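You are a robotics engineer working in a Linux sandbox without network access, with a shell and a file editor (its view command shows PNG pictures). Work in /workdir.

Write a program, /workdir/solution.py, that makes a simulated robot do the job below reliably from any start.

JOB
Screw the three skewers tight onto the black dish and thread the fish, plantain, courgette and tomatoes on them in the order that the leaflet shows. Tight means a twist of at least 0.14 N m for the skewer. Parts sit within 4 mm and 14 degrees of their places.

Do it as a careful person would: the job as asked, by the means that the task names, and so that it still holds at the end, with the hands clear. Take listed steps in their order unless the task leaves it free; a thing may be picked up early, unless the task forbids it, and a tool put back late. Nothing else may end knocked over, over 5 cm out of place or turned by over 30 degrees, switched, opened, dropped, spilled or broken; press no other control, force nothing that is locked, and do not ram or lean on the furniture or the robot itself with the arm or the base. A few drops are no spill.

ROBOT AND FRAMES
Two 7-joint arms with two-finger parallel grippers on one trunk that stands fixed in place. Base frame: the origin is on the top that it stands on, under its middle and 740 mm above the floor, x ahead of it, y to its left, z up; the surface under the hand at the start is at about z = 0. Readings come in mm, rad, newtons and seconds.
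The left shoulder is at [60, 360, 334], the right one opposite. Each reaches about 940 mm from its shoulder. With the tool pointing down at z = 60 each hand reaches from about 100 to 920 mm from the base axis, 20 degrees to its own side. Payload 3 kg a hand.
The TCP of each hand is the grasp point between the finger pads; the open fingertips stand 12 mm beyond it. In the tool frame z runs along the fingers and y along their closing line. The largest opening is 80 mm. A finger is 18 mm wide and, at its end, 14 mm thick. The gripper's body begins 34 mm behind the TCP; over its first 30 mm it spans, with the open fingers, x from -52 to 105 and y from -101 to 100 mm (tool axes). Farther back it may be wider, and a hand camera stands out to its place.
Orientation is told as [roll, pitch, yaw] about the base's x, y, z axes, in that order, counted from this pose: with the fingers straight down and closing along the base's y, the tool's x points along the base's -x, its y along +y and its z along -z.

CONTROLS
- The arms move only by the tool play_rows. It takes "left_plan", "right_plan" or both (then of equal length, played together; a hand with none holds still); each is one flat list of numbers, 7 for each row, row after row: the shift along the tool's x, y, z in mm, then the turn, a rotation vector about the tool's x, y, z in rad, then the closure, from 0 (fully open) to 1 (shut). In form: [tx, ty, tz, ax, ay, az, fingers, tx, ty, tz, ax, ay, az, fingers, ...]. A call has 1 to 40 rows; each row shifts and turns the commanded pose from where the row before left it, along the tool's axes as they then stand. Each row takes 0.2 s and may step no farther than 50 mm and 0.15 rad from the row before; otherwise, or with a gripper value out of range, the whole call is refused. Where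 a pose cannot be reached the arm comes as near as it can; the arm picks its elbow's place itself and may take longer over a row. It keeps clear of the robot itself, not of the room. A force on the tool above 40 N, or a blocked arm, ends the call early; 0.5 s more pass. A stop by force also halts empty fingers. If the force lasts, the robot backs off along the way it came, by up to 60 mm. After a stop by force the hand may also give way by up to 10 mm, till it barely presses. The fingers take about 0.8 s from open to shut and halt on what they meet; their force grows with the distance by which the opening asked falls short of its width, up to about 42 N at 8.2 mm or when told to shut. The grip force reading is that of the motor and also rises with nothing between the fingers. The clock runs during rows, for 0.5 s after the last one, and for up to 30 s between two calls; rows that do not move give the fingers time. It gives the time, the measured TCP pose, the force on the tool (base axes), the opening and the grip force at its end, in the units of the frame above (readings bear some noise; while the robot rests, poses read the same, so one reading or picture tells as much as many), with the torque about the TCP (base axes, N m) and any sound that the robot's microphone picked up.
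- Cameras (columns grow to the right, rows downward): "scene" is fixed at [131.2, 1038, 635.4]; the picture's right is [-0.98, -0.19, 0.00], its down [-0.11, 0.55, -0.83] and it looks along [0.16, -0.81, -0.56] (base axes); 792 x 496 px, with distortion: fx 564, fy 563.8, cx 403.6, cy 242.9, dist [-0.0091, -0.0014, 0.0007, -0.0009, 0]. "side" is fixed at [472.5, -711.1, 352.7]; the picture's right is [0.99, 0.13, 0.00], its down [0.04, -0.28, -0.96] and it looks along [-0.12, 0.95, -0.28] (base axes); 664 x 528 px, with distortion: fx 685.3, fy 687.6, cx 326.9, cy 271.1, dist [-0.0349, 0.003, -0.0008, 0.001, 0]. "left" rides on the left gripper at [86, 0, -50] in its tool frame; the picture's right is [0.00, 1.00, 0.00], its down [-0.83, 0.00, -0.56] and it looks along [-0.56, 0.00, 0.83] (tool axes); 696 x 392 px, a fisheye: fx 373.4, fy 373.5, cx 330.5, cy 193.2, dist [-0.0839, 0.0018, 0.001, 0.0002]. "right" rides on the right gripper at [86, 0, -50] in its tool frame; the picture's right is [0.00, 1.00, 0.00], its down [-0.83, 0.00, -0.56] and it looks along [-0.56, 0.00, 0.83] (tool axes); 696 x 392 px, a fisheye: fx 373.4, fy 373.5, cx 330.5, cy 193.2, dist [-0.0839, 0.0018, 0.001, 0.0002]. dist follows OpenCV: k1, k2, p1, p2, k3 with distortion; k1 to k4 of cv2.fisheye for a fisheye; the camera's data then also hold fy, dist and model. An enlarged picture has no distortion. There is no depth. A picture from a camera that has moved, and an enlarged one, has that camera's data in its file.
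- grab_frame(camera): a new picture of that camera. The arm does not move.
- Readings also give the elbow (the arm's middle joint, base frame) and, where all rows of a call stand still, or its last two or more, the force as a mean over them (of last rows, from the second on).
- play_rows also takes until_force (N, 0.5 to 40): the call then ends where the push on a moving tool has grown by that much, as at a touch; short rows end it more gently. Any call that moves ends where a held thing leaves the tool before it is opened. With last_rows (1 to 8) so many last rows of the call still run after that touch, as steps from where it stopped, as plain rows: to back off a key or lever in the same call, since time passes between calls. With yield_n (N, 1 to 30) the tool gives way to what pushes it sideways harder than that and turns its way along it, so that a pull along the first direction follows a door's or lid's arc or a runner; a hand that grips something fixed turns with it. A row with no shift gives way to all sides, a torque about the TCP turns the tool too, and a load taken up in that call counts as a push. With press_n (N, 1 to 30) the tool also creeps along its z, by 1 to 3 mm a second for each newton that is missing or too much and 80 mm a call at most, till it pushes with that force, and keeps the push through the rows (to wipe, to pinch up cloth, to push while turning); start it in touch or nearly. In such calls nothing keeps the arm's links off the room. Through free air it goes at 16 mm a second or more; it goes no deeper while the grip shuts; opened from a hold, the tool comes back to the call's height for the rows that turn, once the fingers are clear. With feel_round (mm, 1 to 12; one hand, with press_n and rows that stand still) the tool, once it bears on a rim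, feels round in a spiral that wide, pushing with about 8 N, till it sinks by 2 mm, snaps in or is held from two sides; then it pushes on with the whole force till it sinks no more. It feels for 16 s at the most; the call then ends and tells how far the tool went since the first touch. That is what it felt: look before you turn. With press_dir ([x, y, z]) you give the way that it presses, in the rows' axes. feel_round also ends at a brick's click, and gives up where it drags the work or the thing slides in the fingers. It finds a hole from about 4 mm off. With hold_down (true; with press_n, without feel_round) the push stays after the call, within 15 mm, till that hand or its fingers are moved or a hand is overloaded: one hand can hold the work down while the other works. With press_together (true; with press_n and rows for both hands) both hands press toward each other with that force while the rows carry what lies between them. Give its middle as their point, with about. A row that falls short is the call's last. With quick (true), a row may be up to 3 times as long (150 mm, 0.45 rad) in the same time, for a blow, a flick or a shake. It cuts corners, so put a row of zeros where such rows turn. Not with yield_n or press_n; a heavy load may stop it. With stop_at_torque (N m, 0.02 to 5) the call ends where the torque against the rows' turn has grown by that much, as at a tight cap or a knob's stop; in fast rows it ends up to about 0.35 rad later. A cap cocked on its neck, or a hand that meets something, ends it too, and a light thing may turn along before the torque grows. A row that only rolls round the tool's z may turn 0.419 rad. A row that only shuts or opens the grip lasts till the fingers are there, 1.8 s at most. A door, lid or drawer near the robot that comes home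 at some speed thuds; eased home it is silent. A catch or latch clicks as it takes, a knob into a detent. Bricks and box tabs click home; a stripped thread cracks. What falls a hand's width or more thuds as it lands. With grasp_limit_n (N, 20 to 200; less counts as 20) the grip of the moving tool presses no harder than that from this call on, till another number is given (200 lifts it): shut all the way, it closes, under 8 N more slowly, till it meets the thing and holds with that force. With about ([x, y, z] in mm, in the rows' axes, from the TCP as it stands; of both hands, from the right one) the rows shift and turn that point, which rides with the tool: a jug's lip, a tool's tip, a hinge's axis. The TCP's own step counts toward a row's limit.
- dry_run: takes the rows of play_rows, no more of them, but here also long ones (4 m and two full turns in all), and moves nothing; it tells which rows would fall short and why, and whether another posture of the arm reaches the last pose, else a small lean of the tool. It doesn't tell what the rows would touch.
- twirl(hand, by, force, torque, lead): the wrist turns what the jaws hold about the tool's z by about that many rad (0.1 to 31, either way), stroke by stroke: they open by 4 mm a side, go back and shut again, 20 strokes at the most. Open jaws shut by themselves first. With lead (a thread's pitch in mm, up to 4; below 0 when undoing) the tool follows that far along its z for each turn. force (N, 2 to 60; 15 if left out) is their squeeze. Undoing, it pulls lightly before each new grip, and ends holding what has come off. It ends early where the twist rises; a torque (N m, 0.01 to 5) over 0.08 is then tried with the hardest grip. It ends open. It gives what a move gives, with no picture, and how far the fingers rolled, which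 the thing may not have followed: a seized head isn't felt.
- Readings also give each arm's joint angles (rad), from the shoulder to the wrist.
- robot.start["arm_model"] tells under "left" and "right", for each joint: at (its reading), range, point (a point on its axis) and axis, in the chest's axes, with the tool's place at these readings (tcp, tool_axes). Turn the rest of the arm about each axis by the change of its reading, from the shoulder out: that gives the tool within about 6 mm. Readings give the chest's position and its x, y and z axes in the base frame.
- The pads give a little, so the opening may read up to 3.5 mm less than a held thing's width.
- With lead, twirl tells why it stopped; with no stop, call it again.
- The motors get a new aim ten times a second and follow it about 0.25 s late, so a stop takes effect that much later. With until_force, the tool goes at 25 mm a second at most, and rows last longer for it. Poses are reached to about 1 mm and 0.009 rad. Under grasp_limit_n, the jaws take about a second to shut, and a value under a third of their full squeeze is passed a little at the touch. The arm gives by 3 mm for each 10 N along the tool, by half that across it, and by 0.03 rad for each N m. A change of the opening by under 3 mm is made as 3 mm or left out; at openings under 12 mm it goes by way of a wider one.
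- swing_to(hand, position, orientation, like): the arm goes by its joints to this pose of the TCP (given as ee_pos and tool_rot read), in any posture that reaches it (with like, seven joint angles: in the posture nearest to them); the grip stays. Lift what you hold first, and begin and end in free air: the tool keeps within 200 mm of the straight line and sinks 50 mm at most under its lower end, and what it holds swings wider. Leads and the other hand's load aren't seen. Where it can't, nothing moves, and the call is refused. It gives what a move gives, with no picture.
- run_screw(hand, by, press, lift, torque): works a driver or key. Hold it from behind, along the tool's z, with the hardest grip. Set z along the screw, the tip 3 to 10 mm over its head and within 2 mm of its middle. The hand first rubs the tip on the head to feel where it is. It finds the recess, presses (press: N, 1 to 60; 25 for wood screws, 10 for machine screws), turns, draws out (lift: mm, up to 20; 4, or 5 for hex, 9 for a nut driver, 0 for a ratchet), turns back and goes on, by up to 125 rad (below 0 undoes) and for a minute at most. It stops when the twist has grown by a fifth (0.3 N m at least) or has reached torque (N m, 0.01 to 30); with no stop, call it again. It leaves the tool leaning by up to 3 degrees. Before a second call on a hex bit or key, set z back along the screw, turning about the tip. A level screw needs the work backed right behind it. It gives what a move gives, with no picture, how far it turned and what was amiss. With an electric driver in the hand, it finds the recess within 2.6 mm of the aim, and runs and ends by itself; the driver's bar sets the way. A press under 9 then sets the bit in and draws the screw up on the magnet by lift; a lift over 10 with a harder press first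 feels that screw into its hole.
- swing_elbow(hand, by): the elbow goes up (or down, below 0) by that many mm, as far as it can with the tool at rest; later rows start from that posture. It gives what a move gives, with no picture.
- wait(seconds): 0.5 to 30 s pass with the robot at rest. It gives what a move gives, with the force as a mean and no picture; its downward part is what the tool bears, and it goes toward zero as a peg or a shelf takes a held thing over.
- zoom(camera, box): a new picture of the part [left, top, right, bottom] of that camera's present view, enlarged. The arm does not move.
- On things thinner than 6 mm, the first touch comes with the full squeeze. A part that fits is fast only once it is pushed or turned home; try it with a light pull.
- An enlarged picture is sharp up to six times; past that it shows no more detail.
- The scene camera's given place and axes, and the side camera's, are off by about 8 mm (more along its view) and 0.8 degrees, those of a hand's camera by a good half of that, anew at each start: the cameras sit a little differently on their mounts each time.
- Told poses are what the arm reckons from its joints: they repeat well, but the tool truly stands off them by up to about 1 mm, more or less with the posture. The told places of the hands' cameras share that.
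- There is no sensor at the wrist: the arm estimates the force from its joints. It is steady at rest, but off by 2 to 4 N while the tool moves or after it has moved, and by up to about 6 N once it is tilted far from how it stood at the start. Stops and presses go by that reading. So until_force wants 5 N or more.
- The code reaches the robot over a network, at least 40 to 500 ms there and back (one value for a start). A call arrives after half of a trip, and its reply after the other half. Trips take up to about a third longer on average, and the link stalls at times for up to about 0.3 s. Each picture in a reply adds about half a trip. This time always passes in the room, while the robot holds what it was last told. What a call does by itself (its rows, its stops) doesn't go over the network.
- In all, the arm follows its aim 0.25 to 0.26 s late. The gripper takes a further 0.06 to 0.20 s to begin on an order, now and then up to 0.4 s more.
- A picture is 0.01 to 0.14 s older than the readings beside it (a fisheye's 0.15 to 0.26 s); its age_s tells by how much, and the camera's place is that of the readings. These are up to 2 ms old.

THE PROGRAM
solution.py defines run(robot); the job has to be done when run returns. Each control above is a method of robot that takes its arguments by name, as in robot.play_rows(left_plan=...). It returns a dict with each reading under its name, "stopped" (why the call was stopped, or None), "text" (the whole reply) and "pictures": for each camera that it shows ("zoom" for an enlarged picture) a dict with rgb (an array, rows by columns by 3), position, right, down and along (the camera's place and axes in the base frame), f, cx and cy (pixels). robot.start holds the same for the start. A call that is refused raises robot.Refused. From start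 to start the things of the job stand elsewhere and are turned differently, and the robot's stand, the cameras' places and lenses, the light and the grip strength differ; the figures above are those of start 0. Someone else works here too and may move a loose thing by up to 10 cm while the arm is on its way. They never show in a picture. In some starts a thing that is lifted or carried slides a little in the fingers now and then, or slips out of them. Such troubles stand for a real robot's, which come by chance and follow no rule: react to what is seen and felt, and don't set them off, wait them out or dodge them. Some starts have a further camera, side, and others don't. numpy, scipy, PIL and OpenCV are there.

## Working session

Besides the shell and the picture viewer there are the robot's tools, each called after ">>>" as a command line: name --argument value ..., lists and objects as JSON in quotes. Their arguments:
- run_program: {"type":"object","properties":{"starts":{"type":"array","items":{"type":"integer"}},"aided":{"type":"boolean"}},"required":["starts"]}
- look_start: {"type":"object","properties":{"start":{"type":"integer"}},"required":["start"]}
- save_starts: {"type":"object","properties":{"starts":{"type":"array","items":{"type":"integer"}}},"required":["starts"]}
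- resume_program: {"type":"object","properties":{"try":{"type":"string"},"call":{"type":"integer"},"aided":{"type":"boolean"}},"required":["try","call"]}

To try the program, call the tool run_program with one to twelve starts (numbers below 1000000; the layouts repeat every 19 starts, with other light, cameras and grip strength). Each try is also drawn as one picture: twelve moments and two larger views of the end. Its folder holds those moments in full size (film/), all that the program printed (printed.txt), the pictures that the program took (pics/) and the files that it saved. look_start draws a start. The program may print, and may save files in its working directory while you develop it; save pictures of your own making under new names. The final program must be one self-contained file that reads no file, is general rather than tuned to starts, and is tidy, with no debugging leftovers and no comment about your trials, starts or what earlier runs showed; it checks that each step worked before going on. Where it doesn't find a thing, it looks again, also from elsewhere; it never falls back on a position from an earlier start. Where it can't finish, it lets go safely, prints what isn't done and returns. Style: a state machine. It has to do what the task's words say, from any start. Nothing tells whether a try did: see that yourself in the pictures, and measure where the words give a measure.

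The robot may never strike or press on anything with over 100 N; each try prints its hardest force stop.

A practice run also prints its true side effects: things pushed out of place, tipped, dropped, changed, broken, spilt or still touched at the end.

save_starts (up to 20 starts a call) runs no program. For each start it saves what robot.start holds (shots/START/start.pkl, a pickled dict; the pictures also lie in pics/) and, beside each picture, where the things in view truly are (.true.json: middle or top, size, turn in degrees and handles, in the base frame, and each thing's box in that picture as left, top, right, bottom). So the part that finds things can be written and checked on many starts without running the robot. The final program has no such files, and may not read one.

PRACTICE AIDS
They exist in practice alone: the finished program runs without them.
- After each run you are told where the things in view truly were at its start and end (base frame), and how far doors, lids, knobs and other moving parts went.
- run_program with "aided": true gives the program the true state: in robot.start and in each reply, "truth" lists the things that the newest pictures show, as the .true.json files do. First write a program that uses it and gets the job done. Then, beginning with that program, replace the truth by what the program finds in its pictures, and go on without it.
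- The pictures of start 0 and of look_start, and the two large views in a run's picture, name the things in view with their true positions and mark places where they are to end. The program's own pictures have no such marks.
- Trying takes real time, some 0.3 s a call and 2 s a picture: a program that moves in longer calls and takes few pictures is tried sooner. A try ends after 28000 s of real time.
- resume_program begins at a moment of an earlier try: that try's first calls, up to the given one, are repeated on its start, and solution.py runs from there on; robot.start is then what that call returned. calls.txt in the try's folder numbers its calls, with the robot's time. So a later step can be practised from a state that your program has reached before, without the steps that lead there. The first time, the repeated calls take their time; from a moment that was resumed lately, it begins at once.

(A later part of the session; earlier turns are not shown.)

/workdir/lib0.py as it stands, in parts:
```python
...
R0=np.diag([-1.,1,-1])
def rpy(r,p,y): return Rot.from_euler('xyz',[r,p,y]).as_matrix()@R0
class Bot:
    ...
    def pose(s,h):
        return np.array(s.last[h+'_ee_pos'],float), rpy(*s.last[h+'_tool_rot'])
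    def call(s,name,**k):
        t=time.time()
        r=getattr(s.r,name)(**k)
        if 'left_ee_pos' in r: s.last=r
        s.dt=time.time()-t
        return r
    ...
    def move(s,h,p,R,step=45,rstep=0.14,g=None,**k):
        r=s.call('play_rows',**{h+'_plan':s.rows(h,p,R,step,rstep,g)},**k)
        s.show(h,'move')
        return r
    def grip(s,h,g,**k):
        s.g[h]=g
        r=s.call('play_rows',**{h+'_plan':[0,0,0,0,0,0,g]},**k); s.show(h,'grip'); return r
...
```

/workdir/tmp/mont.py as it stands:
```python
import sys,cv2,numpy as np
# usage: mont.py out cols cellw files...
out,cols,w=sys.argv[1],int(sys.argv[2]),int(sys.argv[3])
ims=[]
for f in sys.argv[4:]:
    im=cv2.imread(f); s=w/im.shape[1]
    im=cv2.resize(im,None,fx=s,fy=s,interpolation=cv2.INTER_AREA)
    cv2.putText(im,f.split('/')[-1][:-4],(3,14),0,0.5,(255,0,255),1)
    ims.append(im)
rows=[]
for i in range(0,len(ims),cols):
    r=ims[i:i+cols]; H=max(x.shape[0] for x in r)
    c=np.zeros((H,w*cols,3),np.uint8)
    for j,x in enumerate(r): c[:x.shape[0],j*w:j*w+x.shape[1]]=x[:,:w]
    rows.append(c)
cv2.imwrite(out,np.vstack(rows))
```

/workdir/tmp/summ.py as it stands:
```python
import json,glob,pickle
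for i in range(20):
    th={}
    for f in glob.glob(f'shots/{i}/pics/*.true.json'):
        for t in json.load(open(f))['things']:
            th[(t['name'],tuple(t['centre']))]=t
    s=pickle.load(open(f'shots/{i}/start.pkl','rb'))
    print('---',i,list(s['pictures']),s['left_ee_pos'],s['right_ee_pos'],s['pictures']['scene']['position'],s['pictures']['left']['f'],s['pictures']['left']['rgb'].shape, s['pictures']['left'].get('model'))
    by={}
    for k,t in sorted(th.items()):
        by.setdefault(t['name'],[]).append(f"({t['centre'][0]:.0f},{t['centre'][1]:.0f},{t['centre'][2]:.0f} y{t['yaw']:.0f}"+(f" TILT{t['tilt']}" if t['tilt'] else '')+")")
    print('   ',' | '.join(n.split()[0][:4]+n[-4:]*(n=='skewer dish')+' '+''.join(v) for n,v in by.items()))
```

>>> resume_program --try "runs/005_start0" --call 30 --aided true

```text
start 0: the program ran to its end; ended at 192 s after 28 calls; force stops 0; side effects: grill base is still touched; grill skewer1 is still touched; picture: runs/009_start0/film.png
truly, at the start (base frame, mm): skewer dish middle [351.0, 189.0, 15.0], turned -87.0 degrees; plantain slice middle [210.0, 182.0, 11.0], turned -20.0 degrees; fish chunk middle [332.0, 566.0, 25.0], turned -36.0 degrees; courgette slice middle [547.0, -142.0, 9.0], turned 56.0 degrees; cherry tomato middle [177.0, -16.0, 14.0], turned -35.0 degrees; courgette slice middle [250.0, -138.0, 9.0], turned 88.0 degrees; cherry tomato middle [476.0, 126.0, 14.0], turned -15.0 degrees; plantain slice middle [180.0, 246.0, 11.0], turned 16.0 degrees; fish chunk middle [225.0, 442.0, 25.0], turned -53.0 degrees; fish chunk middle [210.0, 583.0, 25.0], turned -78.0 degrees; courgette slice middle [516.0, 60.0, 9.0], turned 60.0 degrees; cherry tomato middle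 [455.0, 185.0, 14.0], turned 117.0 degrees; plantain slice middle [388.0, 398.0, 23.0], turned -11.0 degrees; skewer middle [321.0, -184.0, 85.0], turned -85.0 degrees; skewer middle [396.0, -178.0, 85.0], turned -85.0 degrees; skewer middle [471.0, -172.0, 85.0], turned -85.0 degrees
truly, at the end (base frame, mm): skewer dish middle [352.0, 191.0, 15.0], turned -88.0 degrees; plantain slice middle [210.0, 182.0, 11.0], turned -20.0 degrees; fish chunk middle [332.0, 566.0, 25.0], turned -36.0 degrees; courgette slice middle [547.0, -142.0, 9.0], turned 56.0 degrees; cherry tomato middle [177.0, -16.0, 14.0], turned -35.0 degrees; courgette slice middle [250.0, -138.0, 9.0], turned 88.0 degrees; cherry tomato middle [476.0, 126.0, 14.0], turned -15.0 degrees; plantain slice middle [180.0, 246.0, 11.0], turned 16.0 degrees; fish chunk middle [225.0, 442.0, 25.0], turned -53.0 degrees; fish chunk middle [210.0, 583.0, 25.0], turned -78.0 degrees; courgette slice middle [516.0, 60.0, 9.0], turned 60.0 degrees; cherry tomato middle [455.0, 185.0, 14.0], turned 117.0 degrees; plantain slice middle [388.0, 398.0, 23.0], turned -11.0 degrees; skewer middle [321.0, -184.0, 85.0], turned -85.0 degrees; skewer middle [352.0, 203.0, 91.0], turned -131.0 degrees; skewer middle [471.0, -172.0, 85.0], turned -85.0 degrees
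0.0, 29.0]), ('skewer', [350.0, 201.0, 91.0], -130.0, 0, [18.0, 163.0])]
move right t 172.3 [350.7, 200.4, 32.2] [0.176, 0.688, 1.009] F [-1.9, -0.1, -0.8] T [-0.12, 0.07, 0.3] op 40.0 gf 0.0 stop None pics [] dt 1.2
[0.901, 1.176, 0.227, 0.983, 0.003, 1.672, 0.119]
    [('skewer dish', [351.0, 189.0, 15.0], -87.0, 0, [0.0, 29.0]), ('skewer', [350.0, 201.0, 91.0], -130.0, 0, [18.0, 163.0])]
shut 180.1 [351.1, 200.0, 32.5] [0.162, 0.695, 1.004] F [-1.2, -2.9, 0.7] T [-0.47, -0.13, 0.33] 27.3 20.1 
    [('skewer dish', [351.0, 189.0, 15.0], -87.0, 0, [0.0, 29.0]), ('skewer', [350.0, 201.0, 91.0], -130.0, 0, [18.0, 163.0])]
turn 181.4 [350.4, 199.7, 33.1] [0.159, 0.694, 0.93] F [-1.7, -3.5, 1.4] T [-0.42, -0.2, 0.27] 27.0 18.8 
    [('skewer dish', [351.0, 189.0, 15.0], -87.0, 0, [0.0, 29.0]), ('skewer', [351.0, 201.0, 91.0], -130.0, 0, [18.0, 163.0])]
turn 182.7 [349.8, 199.8, 33.8] [0.16, 0.694, 0.865] F [-3.4, -5.5, 4.6] T [-0.34, -0.13, 0.13] 26.7 17.3 
    [('skewer dish', [351.0, 190.0, 15.0], -87.0, 0, [0.0, 29.0]), ('skewer', [350.0, 202.0, 91.0], -130.0, 0, [18.0, 163.0])]
turn 184.1 [349.3, 199.6, 33.8] [0.154, 0.693, 0.791] F [-3.4, -7.5, 4.8] T [-0.24, -0.15, 0.1] 26.7 16.8 
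    [('skewer dish', [351.0, 190.0, 15.0], -87.0, 0, [0.0, 29.0]), ('skewer', [350.0, 202.0, 91.0], -130.0, 0, [18.0, 163.0])]
turn 185.9 [348.9, 199.8, 34.1] [0.159, 0.698, 0.725] F [-5.4, -6.8, 5.6] T [-0.42, -0.07, 0.0] 26.1 19.2 
    [('skewer dish', [351.0, 190.0, 15.0], -88.0, 0, [0.0, 29.0]), ('skewer', [351.0, 202.0, 91.0], -130.0, 0, [18.0, 163.0])]
turn 187.2 [348.8, 200.2, 34.2] [0.162, 0.695, 0.654] F [-4.6, -5.6, 4.1] T [-0.46, -0.15, 0.31] 25.8 18.3 
    [('skewer dish', [352.0, 191.0, 15.0], -88.0, 0, [0.0, 29.0]), ('skewer', [351.0, 203.0, 91.0], -131.0, 0, [18.0, 163.0])]
turn 188.5 [348.9, 200.6, 33.9] [0.161, 0.691, 0.59] F [-7.1, -6.3, 4.3] T [-0.31, -0.33, 0.26] 26.1 19.1 
    [('skewer dish', [352.0, 191.0, 15.0], -88.0, 0, [0.0, 29.0]), ('skewer', [351.0, 203.0, 91.0], -131.0, 0, [18.0, 163.0])]
turn 189.9 [347.8, 200.4, 34.2] [0.166, 0.696, 0.518] F [-6.0, -4.9, 4.6] T [-0.34, 0.07, 0.21] 26.1 19.0 
    [('skewer dish', [352.0, 191.0, 15.0], -88.0, 0, [0.0, 29.0]), ('skewer', [351.0, 203.0, 91.0], -131.0, 0, [18.0, 163.0])]
turn 191.3 [347.7, 200.8, 34.3] [0.167, 0.693, 0.452] F [-5.8, -3.7, 4.3] T [-0.45, 0.02, 0.3] 25.8 18.7 
    [('skewer dish', [352.0, 191.0, 15.0], -88.0, 0, [0.0, 29.0]), ('skewer', [352.0, 203.0, 91.0], -131.0, 0, [18.0, 163.0])]
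```

```bash
cd /workdir; d=$(ls -d runs/*|tail -1); cat $d/printed.txt | cut -c1-190| head -16; python3 tmp/mont.py tmp/a.png 3 560 $(ls $d/pics/*.png | head -5) $(ls $d/pics/*.png | tail -1)
```

```text
move right t 160.8 [350.1, 200.9, 200.0] [0.0, -0.003, 1.298] F [-0.9, 0.9, -1.4] T [-0.04, 0.06, -0.05] op 11.9 gf 0.1 stop None pics [] dt 0.6
move right t 162.8 [349.4, 201.2, 200.0] [0.18, 0.691, 1.019] F [-1.4, -0.1, 0.4] T [-0.09, 0.11, 0.07] op 40.0 gf 0.1 stop None pics [] dt 0.8
[0.885, 0.934, 0.253, 0.99, 0.037, 1.909, 0.155]
move right t 163.7 [350.7, 201.2, 200.4] [0.185, 0.691, 1.021] F [-1.1, 0.1, 0.3] T [-0.13, 0.16, 0.12] op 40.0 gf 0.0 stop None pics [] dt 0.4
    [('skewer dish', [351.0, 189.0, 15.0], -87.0, 0, [0.0, 29.0]), ('skewer', [350.0, 201.0, 91.0], -130.0, 0, [18.0, 163.0])]
move right t 169.0 [351.3, 200.1, 92.6] [0.185, 0.693, 1.014] F [0.5, -0.1, -1.6] T [-0.22, 0.29, 0.13] op 40.0 gf 0.1 stop None pics [] dt 2.1
    [('skewer dish', [351.0, 189.0, 15.0], -87.0, 0, [0.0, 29.0]), ('skewer', [350.0, 201.0, 91.0], -130.0, 0, [18.0, 163.0])]
move right t 172.3 [350.7, 200.4, 32.2] [0.176, 0.688, 1.009] F [-1.9, -0.1, -0.8] T [-0.12, 0.07, 0.3] op 40.0 gf 0.0 stop None pics [] dt 1.2
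[0.901, 1.176, 0.227, 0.983, 0.003, 1.672, 0.119]
    [('skewer dish', [351.0, 189.0, 15.0], -87.0, 0, [0.0, 29.0]), ('skewer', [350.0, 201.0, 91.0], -130.0, 0, [18.0, 163.0])]
shut 180.1 [351.1, 200.0, 32.5] [0.162, 0.695, 1.004] F [-1.2, -2.9, 0.7] T [-0.47, -0.13, 0.33] 27.3 20.1 
    [('skewer dish', [351.0, 189.0, 15.0], -87.0, 0, [0.0, 29.0]), ('skewer', [350.0, 201.0, 91.0], -130.0, 0, [18.0, 163.0])]
turn 181.4 [350.4, 199.7, 33.1] [0.159, 0.694, 0.93] F [-1.7, -3.5, 1.4] T [-0.42, -0.2, 0.27] 27.0 18.8 
    [('skewer dish', [351.0, 189.0, 15.0], -87.0, 0, [0.0, 29.0]), ('skewer', [351.0, 201.0, 91.0], -130.0, 0, [18.0, 163.0])]
turn 182.7 [349.8, 199.8, 33.8] [0.16, 0.694, 0.865] F [-3.4, -5.5, 4.6] T [-0.34, -0.13, 0.13] 26.7 17.3 
    [('skewer dish', [351.0, 190.0, 15.0], -87.0, 0, [0.0, 29.0]), ('skewer', [350.0, 202.0, 91.0], -130.0, 0, [18.0, 163.0])]
```

View /workdir/tmp/a.png

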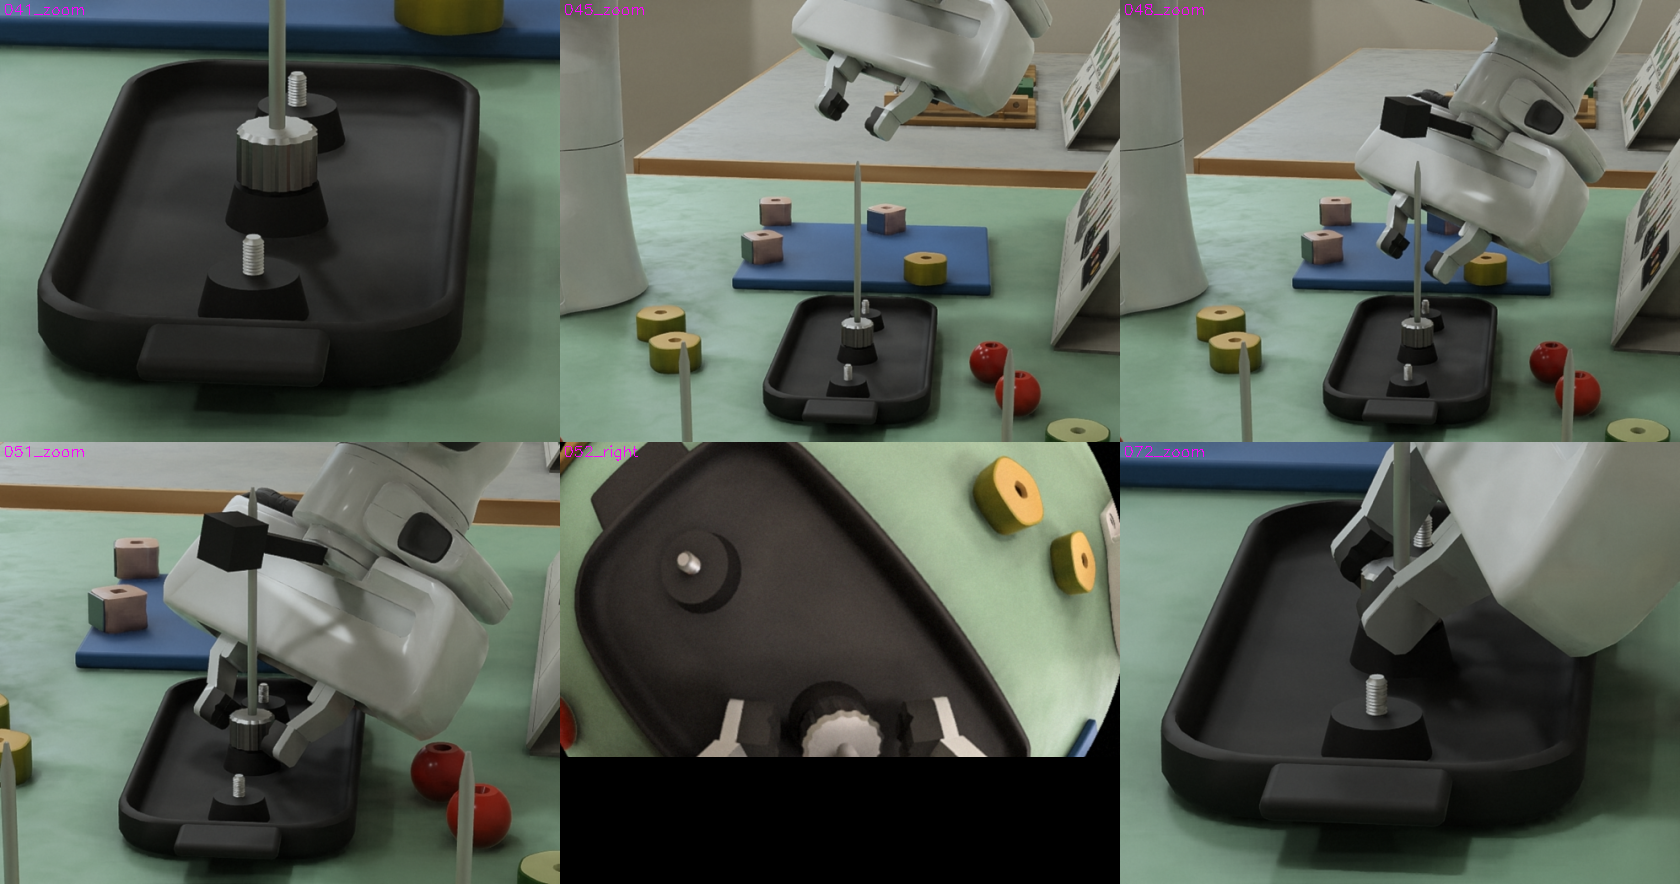

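```bash
cd /workdir; cat > solution.py <<'E'
import sys; sys.path.insert(0,'/workdir')
from lib0 import *
def nutR(yaw,th=40,ro=8):
    return Rot.from_euler('z',yaw).as_matrix()@Rot.from_euler('x',np.radians(ro)).as_matrix()@Rot.from_euler('y',np.radians(th)).as_matrix()@R0
def run(robot):
    b=Bot(robot)
    h='right'
    def tr(box=[290,290,350,350]):
        r=b.call('zoom',camera='side',box=box)
        print('   ',[(t['centre'],t['yaw'],t['tilt']) for t in r.get('truth',[]) if t['name'] in('skewer','skewer dish') and t['centre'][1]>0])
    def sh(tag,r): print(tag,r['right_ee_pos'],r['right_tool_rot'],'F',r['right_force'],'T',r['right_ft_torque'],r['right_opening'],r['right_gripper_force'],(r['stopped'] or '')[:90], [l for l in r['text'].split('\n') if 'sound' in l or 'hear' in l])
    b.g[h]=0.5
    P=np.array([350.3,201,37.])
    y0=0.9
    up=nutR(0).T@[0,0,1]
    for lim in (20,30,200):
        b.move(h,P,nutR(y0,ro=7),step=5,g=0.5); b.move(h,P,nutR(y0,ro=7),step=5)
        r=b.call('play_rows',right_plan=[0,0,0,0,0,0,1]*3,grasp_limit_n=lim); sh('shut',r)
        tr()
        for i in range(4):
            r=b.call('play_rows',right_plan=([0,0,0]+list(-up*0.05)+[1])*2); sh('turn',r); tr()
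        r=b.call('play_rows',right_plan=[0,0,0,0,0,0,0.5]); sh('open',r); tr()
E
```

```text
(no output)
```

>>> resume_program --try "runs/009_start0" --call 37 --aided true

```text
start 0: the program ran to its end; ended at 206 s after 42 calls; force stops 0; side effects: none; picture: runs/010_start0/film.png
truly, at the start (base frame, mm): skewer dish middle [351.0, 189.0, 15.0], turned -87.0 degrees; plantain slice middle [210.0, 182.0, 11.0], turned -20.0 degrees; fish chunk middle [332.0, 566.0, 25.0], turned -36.0 degrees; courgette slice middle [547.0, -142.0, 9.0], turned 56.0 degrees; cherry tomato middle [177.0, -16.0, 14.0], turned -35.0 degrees; courgette slice middle [250.0, -138.0, 9.0], turned 88.0 degrees; cherry tomato middle [476.0, 126.0, 14.0], turned -15.0 degrees; plantain slice middle [180.0, 246.0, 11.0], turned 16.0 degrees; fish chunk middle [225.0, 442.0, 25.0], turned -53.0 degrees; fish chunk middle [210.0, 583.0, 25.0], turned -78.0 degrees; courgette slice middle [516.0, 60.0, 9.0], turned 60.0 degrees; cherry tomato middle [455.0, 185.0, 14.0], turned 117.0 degrees; plantain slice middle [388.0, 398.0, 23.0], turned -11.0 degrees; skewer middle [321.0, -184.0, 85.0], turned -85.0 degrees; skewer middle [396.0, -178.0, 85.0], turned -85.0 degrees; skewer middle [471.0, -172.0, 85.0], turned -85.0 degrees
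truly, at the end (base frame, mm): skewer dish middle [351.0, 190.0, 15.0], turned -87.0 degrees; plantain slice middle [210.0, 182.0, 11.0], turned -20.0 degrees; fish chunk middle [332.0, 566.0, 25.0], turned -36.0 degrees; courgette slice middle [547.0, -142.0, 9.0], turned 56.0 degrees; cherry tomato middle [177.0, -16.0, 14.0], turned -35.0 degrees; courgette slice middle [250.0, -138.0, 9.0], turned 88.0 degrees; cherry tomato middle [476.0, 126.0, 14.0], turned -15.0 degrees; plantain slice middle [180.0, 246.0, 11.0], turned 16.0 degrees; fish chunk middle [225.0, 442.0, 25.0], turned -53.0 degrees; fish chunk middle [210.0, 583.0, 25.0], turned -78.0 degrees; courgette slice middle [516.0, 60.0, 9.0], turned 60.0 degrees; cherry tomato middle [455.0, 185.0, 14.0], turned 117.0 degrees; plantain slice middle [388.0, 398.0, 23.0], turned -11.0 degrees; skewer middle [321.0, -184.0, 85.0], turned -85.0 degrees; skewer middle [350.0, 202.0, 91.0], turned -141.0 degrees; skewer middle [471.0, -172.0, 85.0], turned -85.0 degrees
1.8, -1.9] T [0.07, 0.08, 0.05] op 40.0 gf 0.0 stop None pics [] dt 0.4
shut [350.3, 200.9, 38.1] [0.145, 0.693, 0.994] F [1.5, -2.9, -0.3] T [-0.1, -0.18, 0.04] 25.2 25.2  []
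    [([351.0, 189.0, 15.0], -87.0, 0), ([350.0, 202.0, 91.0], -132.0, 0)]
turn [349.7, 200.2, 37.8] [0.143, 0.69, 0.896] F [-0.3, -5.1, -0.7] T [-0.12, 0.0, 0.09] 25.2 24.9  []
    [([351.0, 189.0, 15.0], -87.0, 0), ([350.0, 202.0, 91.0], -132.0, 0)]
turn [349.7, 200.3, 37.9] [0.147, 0.686, 0.801] F [-0.7, -2.5, -1.2] T [-0.28, -0.04, 0.15] 24.9 23.8  []
    [([351.0, 189.0, 15.0], -87.0, 0), ([350.0, 202.0, 91.0], -132.0, 0)]
turn [350.3, 200.9, 38.0] [0.145, 0.686, 0.698] F [-0.7, -1.8, -0.8] T [-0.11, -0.14, 0.13] 24.9 23.2  []
    [([351.0, 189.0, 15.0], -87.0, 0), ([350.0, 202.0, 91.0], -132.0, 0)]
turn [350.7, 201.0, 38.0] [0.148, 0.684, 0.602] F [1.3, -1.8, -0.2] T [-0.17, -0.2, 0.15] 24.9 23.5  []
    [([351.0, 189.0, 15.0], -87.0, 0), ([350.0, 202.0, 91.0], -134.0, 0)]
open [350.1, 201.2, 38.0] [0.158, 0.68, 0.607] F [-2.5, -0.8, 0.6] T [0.05, -0.07, -0.01] 39.7 0.0  []
    [([351.0, 189.0, 15.0], -87.0, 0), ([350.0, 202.0, 91.0], -134.0, 0)]
move right t 196.2 [350.5, 200.9, 37.5] [0.159, 0.691, 1.002] F [-1.2, -0.7, -3.5] T [-0.2, 0.11, 0.09] op 39.7 gf 0.0 stop None pics [] dt 0.9
move right t 197.1 [350.2, 200.9, 36.1] [0.159, 0.693, 1.0] F [-1.9, -0.7, -3.3] T [-0.17, 0.08, 0.14] op 39.7 gf 0.0 stop None pics [] dt 0.4
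shut [350.3, 200.9, 36.3] [0.143, 0.695, 0.99] F [-0.9, -0.8, -3.0] T [-0.44, -0.16, 0.1] 25.2 41.9  []
    [([351.0, 190.0, 15.0], -87.0, 0), ([350.0, 202.0, 91.0], -134.0, 0)]
turn [349.9, 200.7, 36.5] [0.131, 0.695, 0.889] F [-2.2, -3.8, -1.7] T [-0.37, -0.22, 0.38] 25.2 42.1  []
    [([351.0, 190.0, 15.0], -87.0, 0), ([350.0, 202.0, 91.0], -138.0, 0)]
turn [349.8, 200.6, 36.5] [0.141, 0.691, 0.792] F [-0.9, -3.0, -0.4] T [-0.46, -0.15, 0.26] 25.2 42.5  []
    [([351.0, 190.0, 15.0], -87.0, 0), ([350.0, 202.0, 91.0], -141.0, 0)]
turn [349.4, 200.6, 36.4] [0.142, 0.691, 0.693] F [-2.6, -2.3, 0.0] T [-0.46, -0.21, 0.22] 24.9 42.4  []
    [([351.0, 190.0, 15.0], -87.0, 0), ([350.0, 202.0, 91.0], -141.0, 0)]
turn [349.6, 200.9, 36.5] [0.138, 0.689, 0.588] F [0.7, -4.2, -0.4] T [-0.42, -0.01, 0.12] 24.6 41.3  []
    [([351.0, 190.0, 15.0], -87.0, 0), ([350.0, 202.0, 91.0], -141.0, 0)]
open [349.6, 201.1, 36.6] [0.155, 0.689, 0.6] F [0.0, -1.4, -1.2] T [-0.06, 0.17, 0.01] 39.7 0.1  []
    [([351.0, 190.0, 15.0], -87.0, 0), ([350.0, 202.0, 91.0], -141.0, 0)]
```

```bash
cd /workdir; d=$(ls -d runs/*|tail -1); cat $d/printed.txt | cut -c1-190| grep -v ^move | head -26
```

```text
shut [351.2, 201.0, 37.4] [0.15, 0.695, 1.002] F [0.8, 0.6, -1.4] T [-0.19, -0.13, 0.28] 25.5 20.1  []
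    [([351.0, 189.0, 15.0], -87.0, 0), ([350.0, 201.0, 91.0], -130.0, 0)]
turn [350.7, 200.4, 37.2] [0.152, 0.693, 0.902] F [-0.8, -4.2, -0.9] T [-0.15, 0.0, 0.13] 25.5 18.8  []
    [([351.0, 189.0, 15.0], -87.0, 0), ([350.0, 201.0, 91.0], -130.0, 0)]
turn [350.9, 200.7, 37.2] [0.149, 0.695, 0.798] F [-1.0, -4.1, 3.0] T [-0.32, -0.1, 0.22] 25.2 18.0  []
    [([351.0, 189.0, 15.0], -87.0, 0), ([350.0, 201.0, 91.0], -130.0, 0)]
turn [351.4, 201.3, 37.3] [0.153, 0.688, 0.707] F [-0.8, -2.6, -0.7] T [-0.26, -0.05, 0.28] 24.9 17.5  []
    [([351.0, 189.0, 15.0], -87.0, 0), ([350.0, 201.0, 91.0], -130.0, 0)]
turn [351.4, 201.1, 37.4] [0.152, 0.686, 0.604] F [3.3, -4.0, 0.4] T [-0.21, -0.09, 0.23] 25.2 18.1  []
    [([351.0, 189.0, 15.0], -87.0, 0), ([350.0, 201.0, 91.0], -132.0, 0)]
open [351.3, 201.2, 37.4] [0.147, 0.686, 0.602] F [-0.9, -1.8, 0.7] T [0.04, 0.01, 0.02] 40.0 0.0  []
    [([351.0, 189.0, 15.0], -87.0, 0), ([350.0, 201.0, 91.0], -132.0, 0)]
shut [350.3, 200.9, 38.1] [0.145, 0.693, 0.994] F [1.5, -2.9, -0.3] T [-0.1, -0.18, 0.04] 25.2 25.2  []
    [([351.0, 189.0, 15.0], -87.0, 0), ([350.0, 202.0, 91.0], -132.0, 0)]
turn [349.7, 200.2, 37.8] [0.143, 0.69, 0.896] F [-0.3, -5.1, -0.7] T [-0.12, 0.0, 0.09] 25.2 24.9  []
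    [([351.0, 189.0, 15.0], -87.0, 0), ([350.0, 202.0, 91.0], -132.0, 0)]
turn [349.7, 200.3, 37.9] [0.147, 0.686, 0.801] F [-0.7, -2.5, -1.2] T [-0.28, -0.04, 0.15] 24.9 23.8  []
    [([351.0, 189.0, 15.0], -87.0, 0), ([350.0, 202.0, 91.0], -132.0, 0)]
turn [350.3, 200.9, 38.0] [0.145, 0.686, 0.698] F [-0.7, -1.8, -0.8] T [-0.11, -0.14, 0.13] 24.9 23.2  []
    [([351.0, 189.0, 15.0], -87.0, 0), ([350.0, 202.0, 91.0], -132.0, 0)]
turn [350.7, 201.0, 38.0] [0.148, 0.684, 0.602] F [1.3, -1.8, -0.2] T [-0.17, -0.2, 0.15] 24.9 23.5  []
    [([351.0, 189.0, 15.0], -87.0, 0), ([350.0, 202.0, 91.0], -134.0, 0)]
open [350.1, 201.2, 38.0] [0.158, 0.68, 0.607] F [-2.5, -0.8, 0.6] T [0.05, -0.07, -0.01] 39.7 0.0  []
    [([351.0, 189.0, 15.0], -87.0, 0), ([350.0, 202.0, 91.0], -134.0, 0)]
shut [350.3, 200.9, 36.3] [0.143, 0.695, 0.99] F [-0.9, -0.8, -3.0] T [-0.44, -0.16, 0.1] 25.2 41.9  []
    [([351.0, 190.0, 15.0], -87.0, 0), ([350.0, 202.0, 91.0], -134.0, 0)]
```

```bash
cd /workdir
cat > solution.py <<'E'
import sys; sys.path.insert(0,'/workdir')
from lib0 import *
def nutR(yaw,th=40,ro=8):
    return Rot.from_euler('z',yaw).as_matrix()@Rot.from_euler('x',np.radians(ro)).as_matrix()@Rot.from_euler('y',np.radians(th)).as_matrix()@R0
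def run(robot):
    b=Bot(robot)
    h='right'
    def tr(box=[250,190,390,360]):
        r=b.call('zoom',camera='side',box=box)
        print('   ',[(t['name'][:5],t['centre'],t['yaw'],t['tilt']) for t in r.get('truth',[]) if abs(t['centre'][0]-350)<20 and abs(t['centre'][1]-200)<20])
    b.g[h]=0.5
    b.move(h,[350.3,201,200],nutR(0.5,ro=7),step=10)
    b.move(h,[350.3,201,220],rpy(0,0,0))
    for p,yaw,w in (([516,60,13],0,44),([476,126,15],0,34),([210,182,13],np.radians(-20),39)):
        b.move(h,[p[0],p[1],220],rpy(0,0,yaw),g=0.2)
        b.move(h,[p[0],p[1],60],rpy(0,0,yaw))
        b.move(h,p,rpy(0,0,yaw),step=10); b.move(h,p,rpy(0,0,yaw),step=10)
        b.call('grab_frame',camera=h)
        b.grip(h,1.0,grasp_limit_n=20)
        b.move(h,[p[0],p[1],220],rpy(0,0,yaw),step=30)
        b.call('zoom',camera=h,box=[250,260,440,392])
        b.move(h,[350.3,201.7,220],rpy(0,0,0))
        b.move(h,[350.3,201.7,185],rpy(0,0,0),step=10);b.move(h,[350.3,201.7,185],rpy(0,0,0),step=10)
        tr()
        b.move(h,[350.3,201.7,135],rpy(0,0,0),step=3,until_force=6)
        tr()
        r=b.grip(h,0.3); print([l for l in r['text'].split('\n') if not l.startswith(('left','right','chest'))])
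        tr()
        b.move(h,[350.3,201.7,220],rpy(0,0,0))
E
```

```text
(no output)
```

>>> resume_program --try "runs/010_start0" --call 79 --aided true

```text
start 0: the program ran to its end; ended at 282 s after 53 calls; force stops 0; side effects: none; picture: runs/011_start0/film.png
truly, at the start (base frame, mm): skewer dish middle [351.0, 189.0, 15.0], turned -87.0 degrees; plantain slice middle [210.0, 182.0, 11.0], turned -20.0 degrees; fish chunk middle [332.0, 566.0, 25.0], turned -36.0 degrees; courgette slice middle [547.0, -142.0, 9.0], turned 56.0 degrees; cherry tomato middle [177.0, -16.0, 14.0], turned -35.0 degrees; courgette slice middle [250.0, -138.0, 9.0], turned 88.0 degrees; cherry tomato middle [476.0, 126.0, 14.0], turned -15.0 degrees; plantain slice middle [180.0, 246.0, 11.0], turned 16.0 degrees; fish chunk middle [225.0, 442.0, 25.0], turned -53.0 degrees; fish chunk middle [210.0, 583.0, 25.0], turned -78.0 degrees; courgette slice middle [516.0, 60.0, 9.0], turned 60.0 degrees; cherry tomato middle [455.0, 185.0, 14.0], turned 117.0 degrees; plantain slice middle [388.0, 398.0, 23.0], turned -11.0 degrees; skewer middle [321.0, -184.0, 85.0], turned -85.0 degrees; skewer middle [396.0, -178.0, 85.0], turned -85.0 degrees; skewer middle [471.0, -172.0, 85.0], turned -85.0 degrees
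truly, at the end (base frame, mm): skewer dish middle [351.0, 190.0, 15.0], turned -87.0 degrees; plantain slice middle [349.0, 201.0, 92.0], turned 1.0 degrees; fish chunk middle [332.0, 566.0, 25.0], turned -36.0 degrees; courgette slice middle [547.0, -142.0, 9.0], turned 56.0 degrees; cherry tomato middle [177.0, -16.0, 14.0], turned -35.0 degrees; courgette slice middle [250.0, -138.0, 9.0], turned 88.0 degrees; cherry tomato middle [349.0, 202.0, 67.0], turned -17.0 degrees; plantain slice middle [180.0, 246.0, 11.0], turned 16.0 degrees; fish chunk middle [225.0, 442.0, 25.0], turned -53.0 degrees; fish chunk middle [210.0, 583.0, 25.0], turned -78.0 degrees; courgette slice middle [350.0, 202.0, 45.0], turned 60.0 degrees; cherry tomato middle [455.0, 185.0, 14.0], turned 117.0 degrees; plantain slice middle [388.0, 398.0, 23.0], turned -11.0 degrees; skewer middle [321.0, -184.0, 85.0], turned -85.0 degrees; skewer middle [350.0, 202.0, 91.0], turned -141.0 degrees; skewer middle [471.0, -172.0, 85.0], turned -85.0 degrees
2, -0.003, -0.005] F [0.5, -0.2, 0.2] T [-0.09, 0.12, -0.02] op 56.0 gf 0.0 stop None pics [] dt 0.6
move right t 261.6 [210.0, 182.4, 220.4] [0.002, 0.002, -0.348] F [-0.6, -0.6, -0.2] T [0.04, 0.18, 0.02] op 63.8 gf 0.0 stop None pics [] dt 0.7
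move right t 263.1 [209.9, 181.8, 60.5] [-0.007, 0.003, -0.351] F [-1.5, -0.8, -0.1] T [-0.01, 0.01, 0.09] op 63.8 gf 0.1 stop None pics [] dt 0.7
move right t 264.8 [210.3, 181.3, 12.7] [-0.002, -0.003, -0.344] F [-0.1, 0.3, 0.0] T [-0.18, 0.21, 0.06] op 63.8 gf 0.0 stop None pics [] dt 0.8
move right t 265.7 [210.0, 182.1, 13.1] [0.005, 0.0, -0.352] F [-1.0, 0.0, -0.3] T [-0.17, 0.15, 0.03] op 63.8 gf 0.0 stop None pics [] dt 0.6
grip right t 268.4 [210.1, 182.5, 13.4] [0.005, 0.0, -0.352] F [-0.7, -1.0, -1.1] T [-0.06, 0.12, 0.01] op 40.9 gf 16.6 stop None pics [] dt 1.6
move right t 270.5 [210.2, 181.5, 219.5] [-0.005, 0.004, -0.352] F [0.3, 0.1, -1.3] T [-0.09, 0.21, 0.01] op 40.9 gf 16.4 stop None pics [] dt 2.4
move right t 272.7 [350.3, 202.8, 220.9] [0.0, -0.002, 0.0] F [0.2, -0.8, -1.9] T [0.01, 0.24, 0.0] op 40.9 gf 20.6 stop None pics [] dt 2.4
move right t 274.2 [350.5, 201.7, 184.4] [0.0, -0.004, 0.0] F [-1.7, -0.3, 1.1] T [-0.06, 0.06, 0.15] op 40.6 gf 20.5 stop None pics [] dt 1.4
move right t 275.1 [350.6, 201.7, 185.4] [0.0, -0.002, 0.0] F [-1.7, -1.0, 0.8] T [0.02, 0.05, 0.12] op 40.6 gf 21.1 stop None pics [] dt 0.8
    [('skewe', [351.0, 190.0, 15.0], -87.0, 0), ('plant', [350.0, 202.0, 183.0], 1.0, 0), ('cherr', [349.0, 202.0, 67.0], -17.0, 0), ('courg', [350.0, 202.0, 45.0], 60.0, 0), ('skewe', [350.0, 202.0, 91.0], -141.0, 0)]
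move right t 279.4 [349.8, 201.5, 134.3] [0.004, 0.005, 0.0] F [-0.5, -0.5, 0.9] T [0.15, 0.11, 0.13] op 40.6 gf 20.5 stop None pics [] dt 3.8
    [('skewe', [351.0, 190.0, 15.0], -87.0, 0), ('plant', [350.0, 201.0, 132.0], 1.0, 0), ('cherr', [349.0, 202.0, 67.0], -17.0, 0), ('courg', [350.0, 202.0, 45.0], 60.0, 0), ('skewe', [350.0, 202.0, 91.0], -141.0, 0)]
grip right t 280.9 [349.9, 201.4, 134.2] [0.004, 0.005, 0.0] F [-0.5, -0.5, 1.2] T [0.15, 0.11, 0.12] op 55.7 gf 0.0 stop None pics [] dt 1.4
['time: 280.9']
    [('skewe', [351.0, 190.0, 15.0], -87.0, 0), ('plant', [349.0, 201.0, 92.0], 1.0, 0), ('cherr', [349.0, 202.0, 67.0], -17.0, 0), ('courg', [350.0, 202.0, 45.0], 60.0, 0), ('skewe', [350.0, 202.0, 91.0], -141.0, 0)]
move right t 282.2 [350.1, 201.5, 220.5] [-0.002, 0.0, 0.001] F [-2.0, -1.2, -0.6] T [0.1, 0.08, 0.1] op 55.7 gf 0.0 stop None pics [] dt 0.6
```

```bash
cd /workdir; d=$(ls -d runs/*|tail -1); cat $d/printed.txt | cut -c1-190| grep -v ^move | head -26; python3 tmp/mont.py tmp/a.png 5 380 $(ls $d/pics/*.png | tail -15)
```

```text
grip right t 222.1 [516.6, 60.1, 12.6] [0.0, 0.0, 0.002] F [-0.4, -0.1, -0.4] T [-0.07, 0.14, -0.15] op 40.3 gf 18.4 stop None pics [] dt 1.2
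    [('skewe', [351.0, 190.0, 15.0], -87.0, 0), ('courg', [350.0, 201.0, 181.0], 60.0, 0), ('skewe', [350.0, 202.0, 91.0], -141.0, 0)]
    [('skewe', [351.0, 190.0, 15.0], -87.0, 0), ('courg', [350.0, 202.0, 131.0], 60.0, 0), ('skewe', [350.0, 202.0, 91.0], -141.0, 0)]
grip right t 234.4 [350.4, 201.5, 135.2] [0.0, 0.0, -0.007] F [-1.5, -0.4, 0.2] T [0.11, 0.13, 0.08] op 56.3 gf 0.0 stop None pics [] dt 1.2
['time: 234.4', 'heard: thud']
    [('skewe', [351.0, 190.0, 15.0], -87.0, 0), ('courg', [350.0, 202.0, 45.0], 60.0, 0), ('skewe', [350.0, 202.0, 91.0], -141.0, 0)]
grip right t 244.4 [476.4, 125.6, 14.9] [0.0, 0.0, -0.007] F [-1.3, -2.0, -0.1] T [0.02, 0.09, 0.02] op 28.7 gf 16.6 stop None pics [] dt 1.4
    [('skewe', [351.0, 190.0, 15.0], -87.0, 0), ('cherr', [349.0, 202.0, 183.0], -15.0, 0), ('courg', [350.0, 202.0, 45.0], 60.0, 0), ('skewe', [350.0, 202.0, 91.0], -141.0, 0)]
    [('skewe', [351.0, 190.0, 15.0], -87.0, 0), ('cherr', [349.0, 202.0, 134.0], -16.0, 0), ('courg', [350.0, 202.0, 45.0], 60.0, 0), ('skewe', [350.0, 202.0, 91.0], -141.0, 0)]
grip right t 258.7 [349.4, 201.8, 135.1] [0.002, -0.003, 0.003] F [-0.3, -0.3, 0.3] T [0.03, 0.15, 0.08] op 56.0 gf 0.0 stop None pics [] dt 1.8
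['time: 258.7']
    [('skewe', [351.0, 190.0, 15.0], -87.0, 0), ('cherr', [349.0, 202.0, 67.0], -17.0, 0), ('courg', [350.0, 202.0, 45.0], 60.0, 0), ('skewe', [350.0, 202.0, 91.0], -141.0, 0)]
grip right t 268.4 [210.1, 182.5, 13.4] [0.005, 0.0, -0.352] F [-0.7, -1.0, -1.1] T [-0.06, 0.12, 0.01] op 40.9 gf 16.6 stop None pics [] dt 1.6
    [('skewe', [351.0, 190.0, 15.0], -87.0, 0), ('plant', [350.0, 202.0, 183.0], 1.0, 0), ('cherr', [349.0, 202.0, 67.0], -17.0, 0), ('courg', [350.0, 202.0, 45.0], 60.0, 0), ('skewe', [350.
    [('skewe', [351.0, 190.0, 15.0], -87.0, 0), ('plant', [350.0, 201.0, 132.0], 1.0, 0), ('cherr', [349.0, 202.0, 67.0], -17.0, 0), ('courg', [350.0, 202.0, 45.0], 60.0, 0), ('skewe', [350.
grip right t 280.9 [349.9, 201.4, 134.2] [0.004, 0.005, 0.0] F [-0.5, -0.5, 1.2] T [0.15, 0.11, 0.12] op 55.7 gf 0.0 stop None pics [] dt 1.4
['time: 280.9']
    [('skewe', [351.0, 190.0, 15.0], -87.0, 0), ('plant', [349.0, 201.0, 92.0], 1.0, 0), ('cherr', [349.0, 202.0, 67.0], -17.0, 0), ('courg', [350.0, 202.0, 45.0], 60.0, 0), ('skewe', [350.0
```

View /workdir/tmp/a.png

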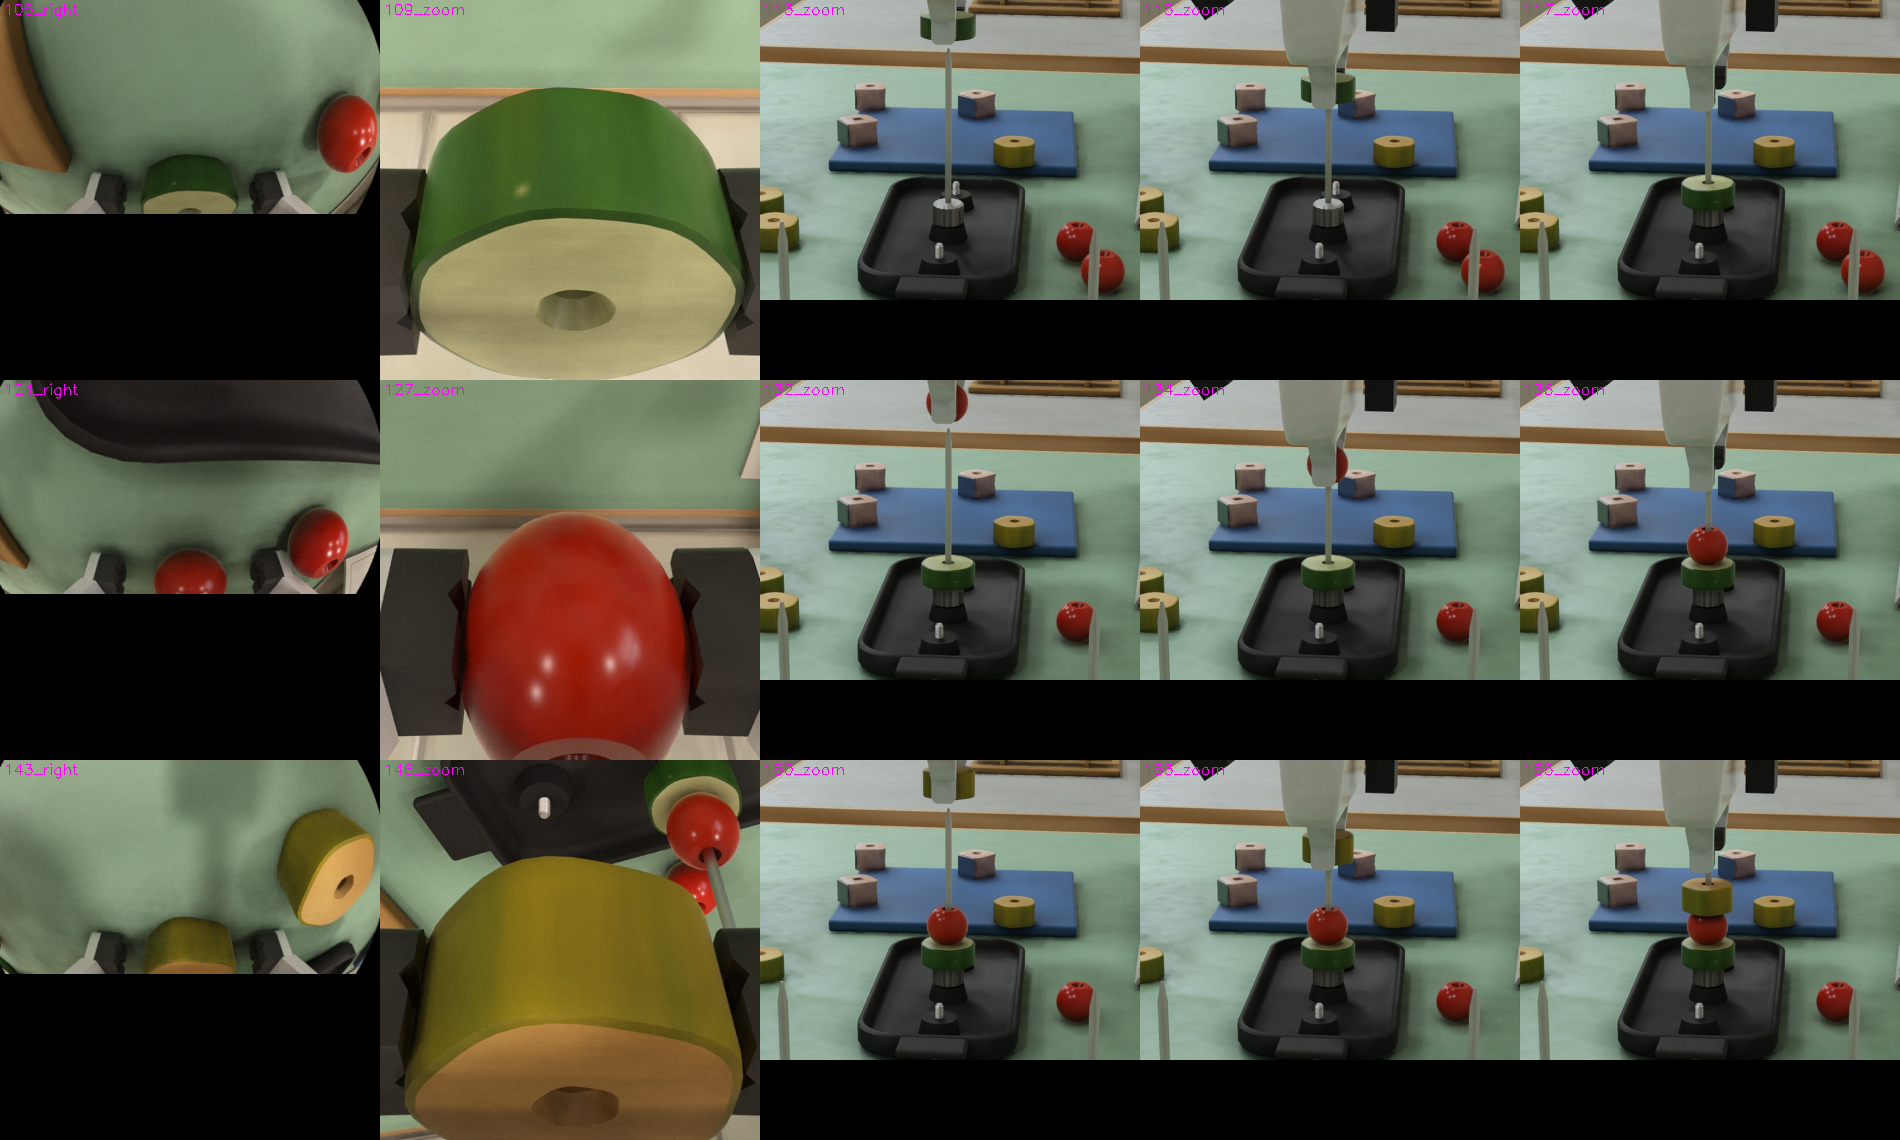

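```bash
cd /workdir
cat > solution.py <<'E'
import sys; sys.path.insert(0,'/workdir')
from lib0 import *
def run(robot):
    b=Bot(robot)
    h='left'
    b.move(h,[400,400,250],rpy(0,0,0))
    def dry(pts):
        p,R=b.pose(h); rows=[]
        for q,Q in pts:
            q=np.array(q,float)
            rows+=list(R.T@(q-p))+list(Rot.from_matrix(R.T@Q).as_rotvec())+[0]; p,R=q,Q
        r=robot.dry_run(left_plan=[float(x) for x in rows]); return r
    r=dry([([300,400,100],rpy(0,0,0))]); print(r)
    for P in ([187,417],[202,454],[180,246],[203,567],[225,442],[153,-55],[126,170],[180,360]):
        az=np.arctan2(P[1]-360,P[0]-60)
        for tilt,dy in ((0,0),(0,1.57),(0,-1.57),(0.35,0),(0.6,0)):
            Q=rpy(0,tilt,az+dy)
            mid=[60+330*np.cos(az),360+330*np.sin(az),200]
            t=time.time()
            r=dry([(mid,rpy(0,tilt,az)),(P+[100],Q),(P+[13],Q)])
            print(P,tilt,dy,'%.1f'%(time.time()-t),r['text'][:330].replace('\n',' | '))
E
```

```text
(no output)
```

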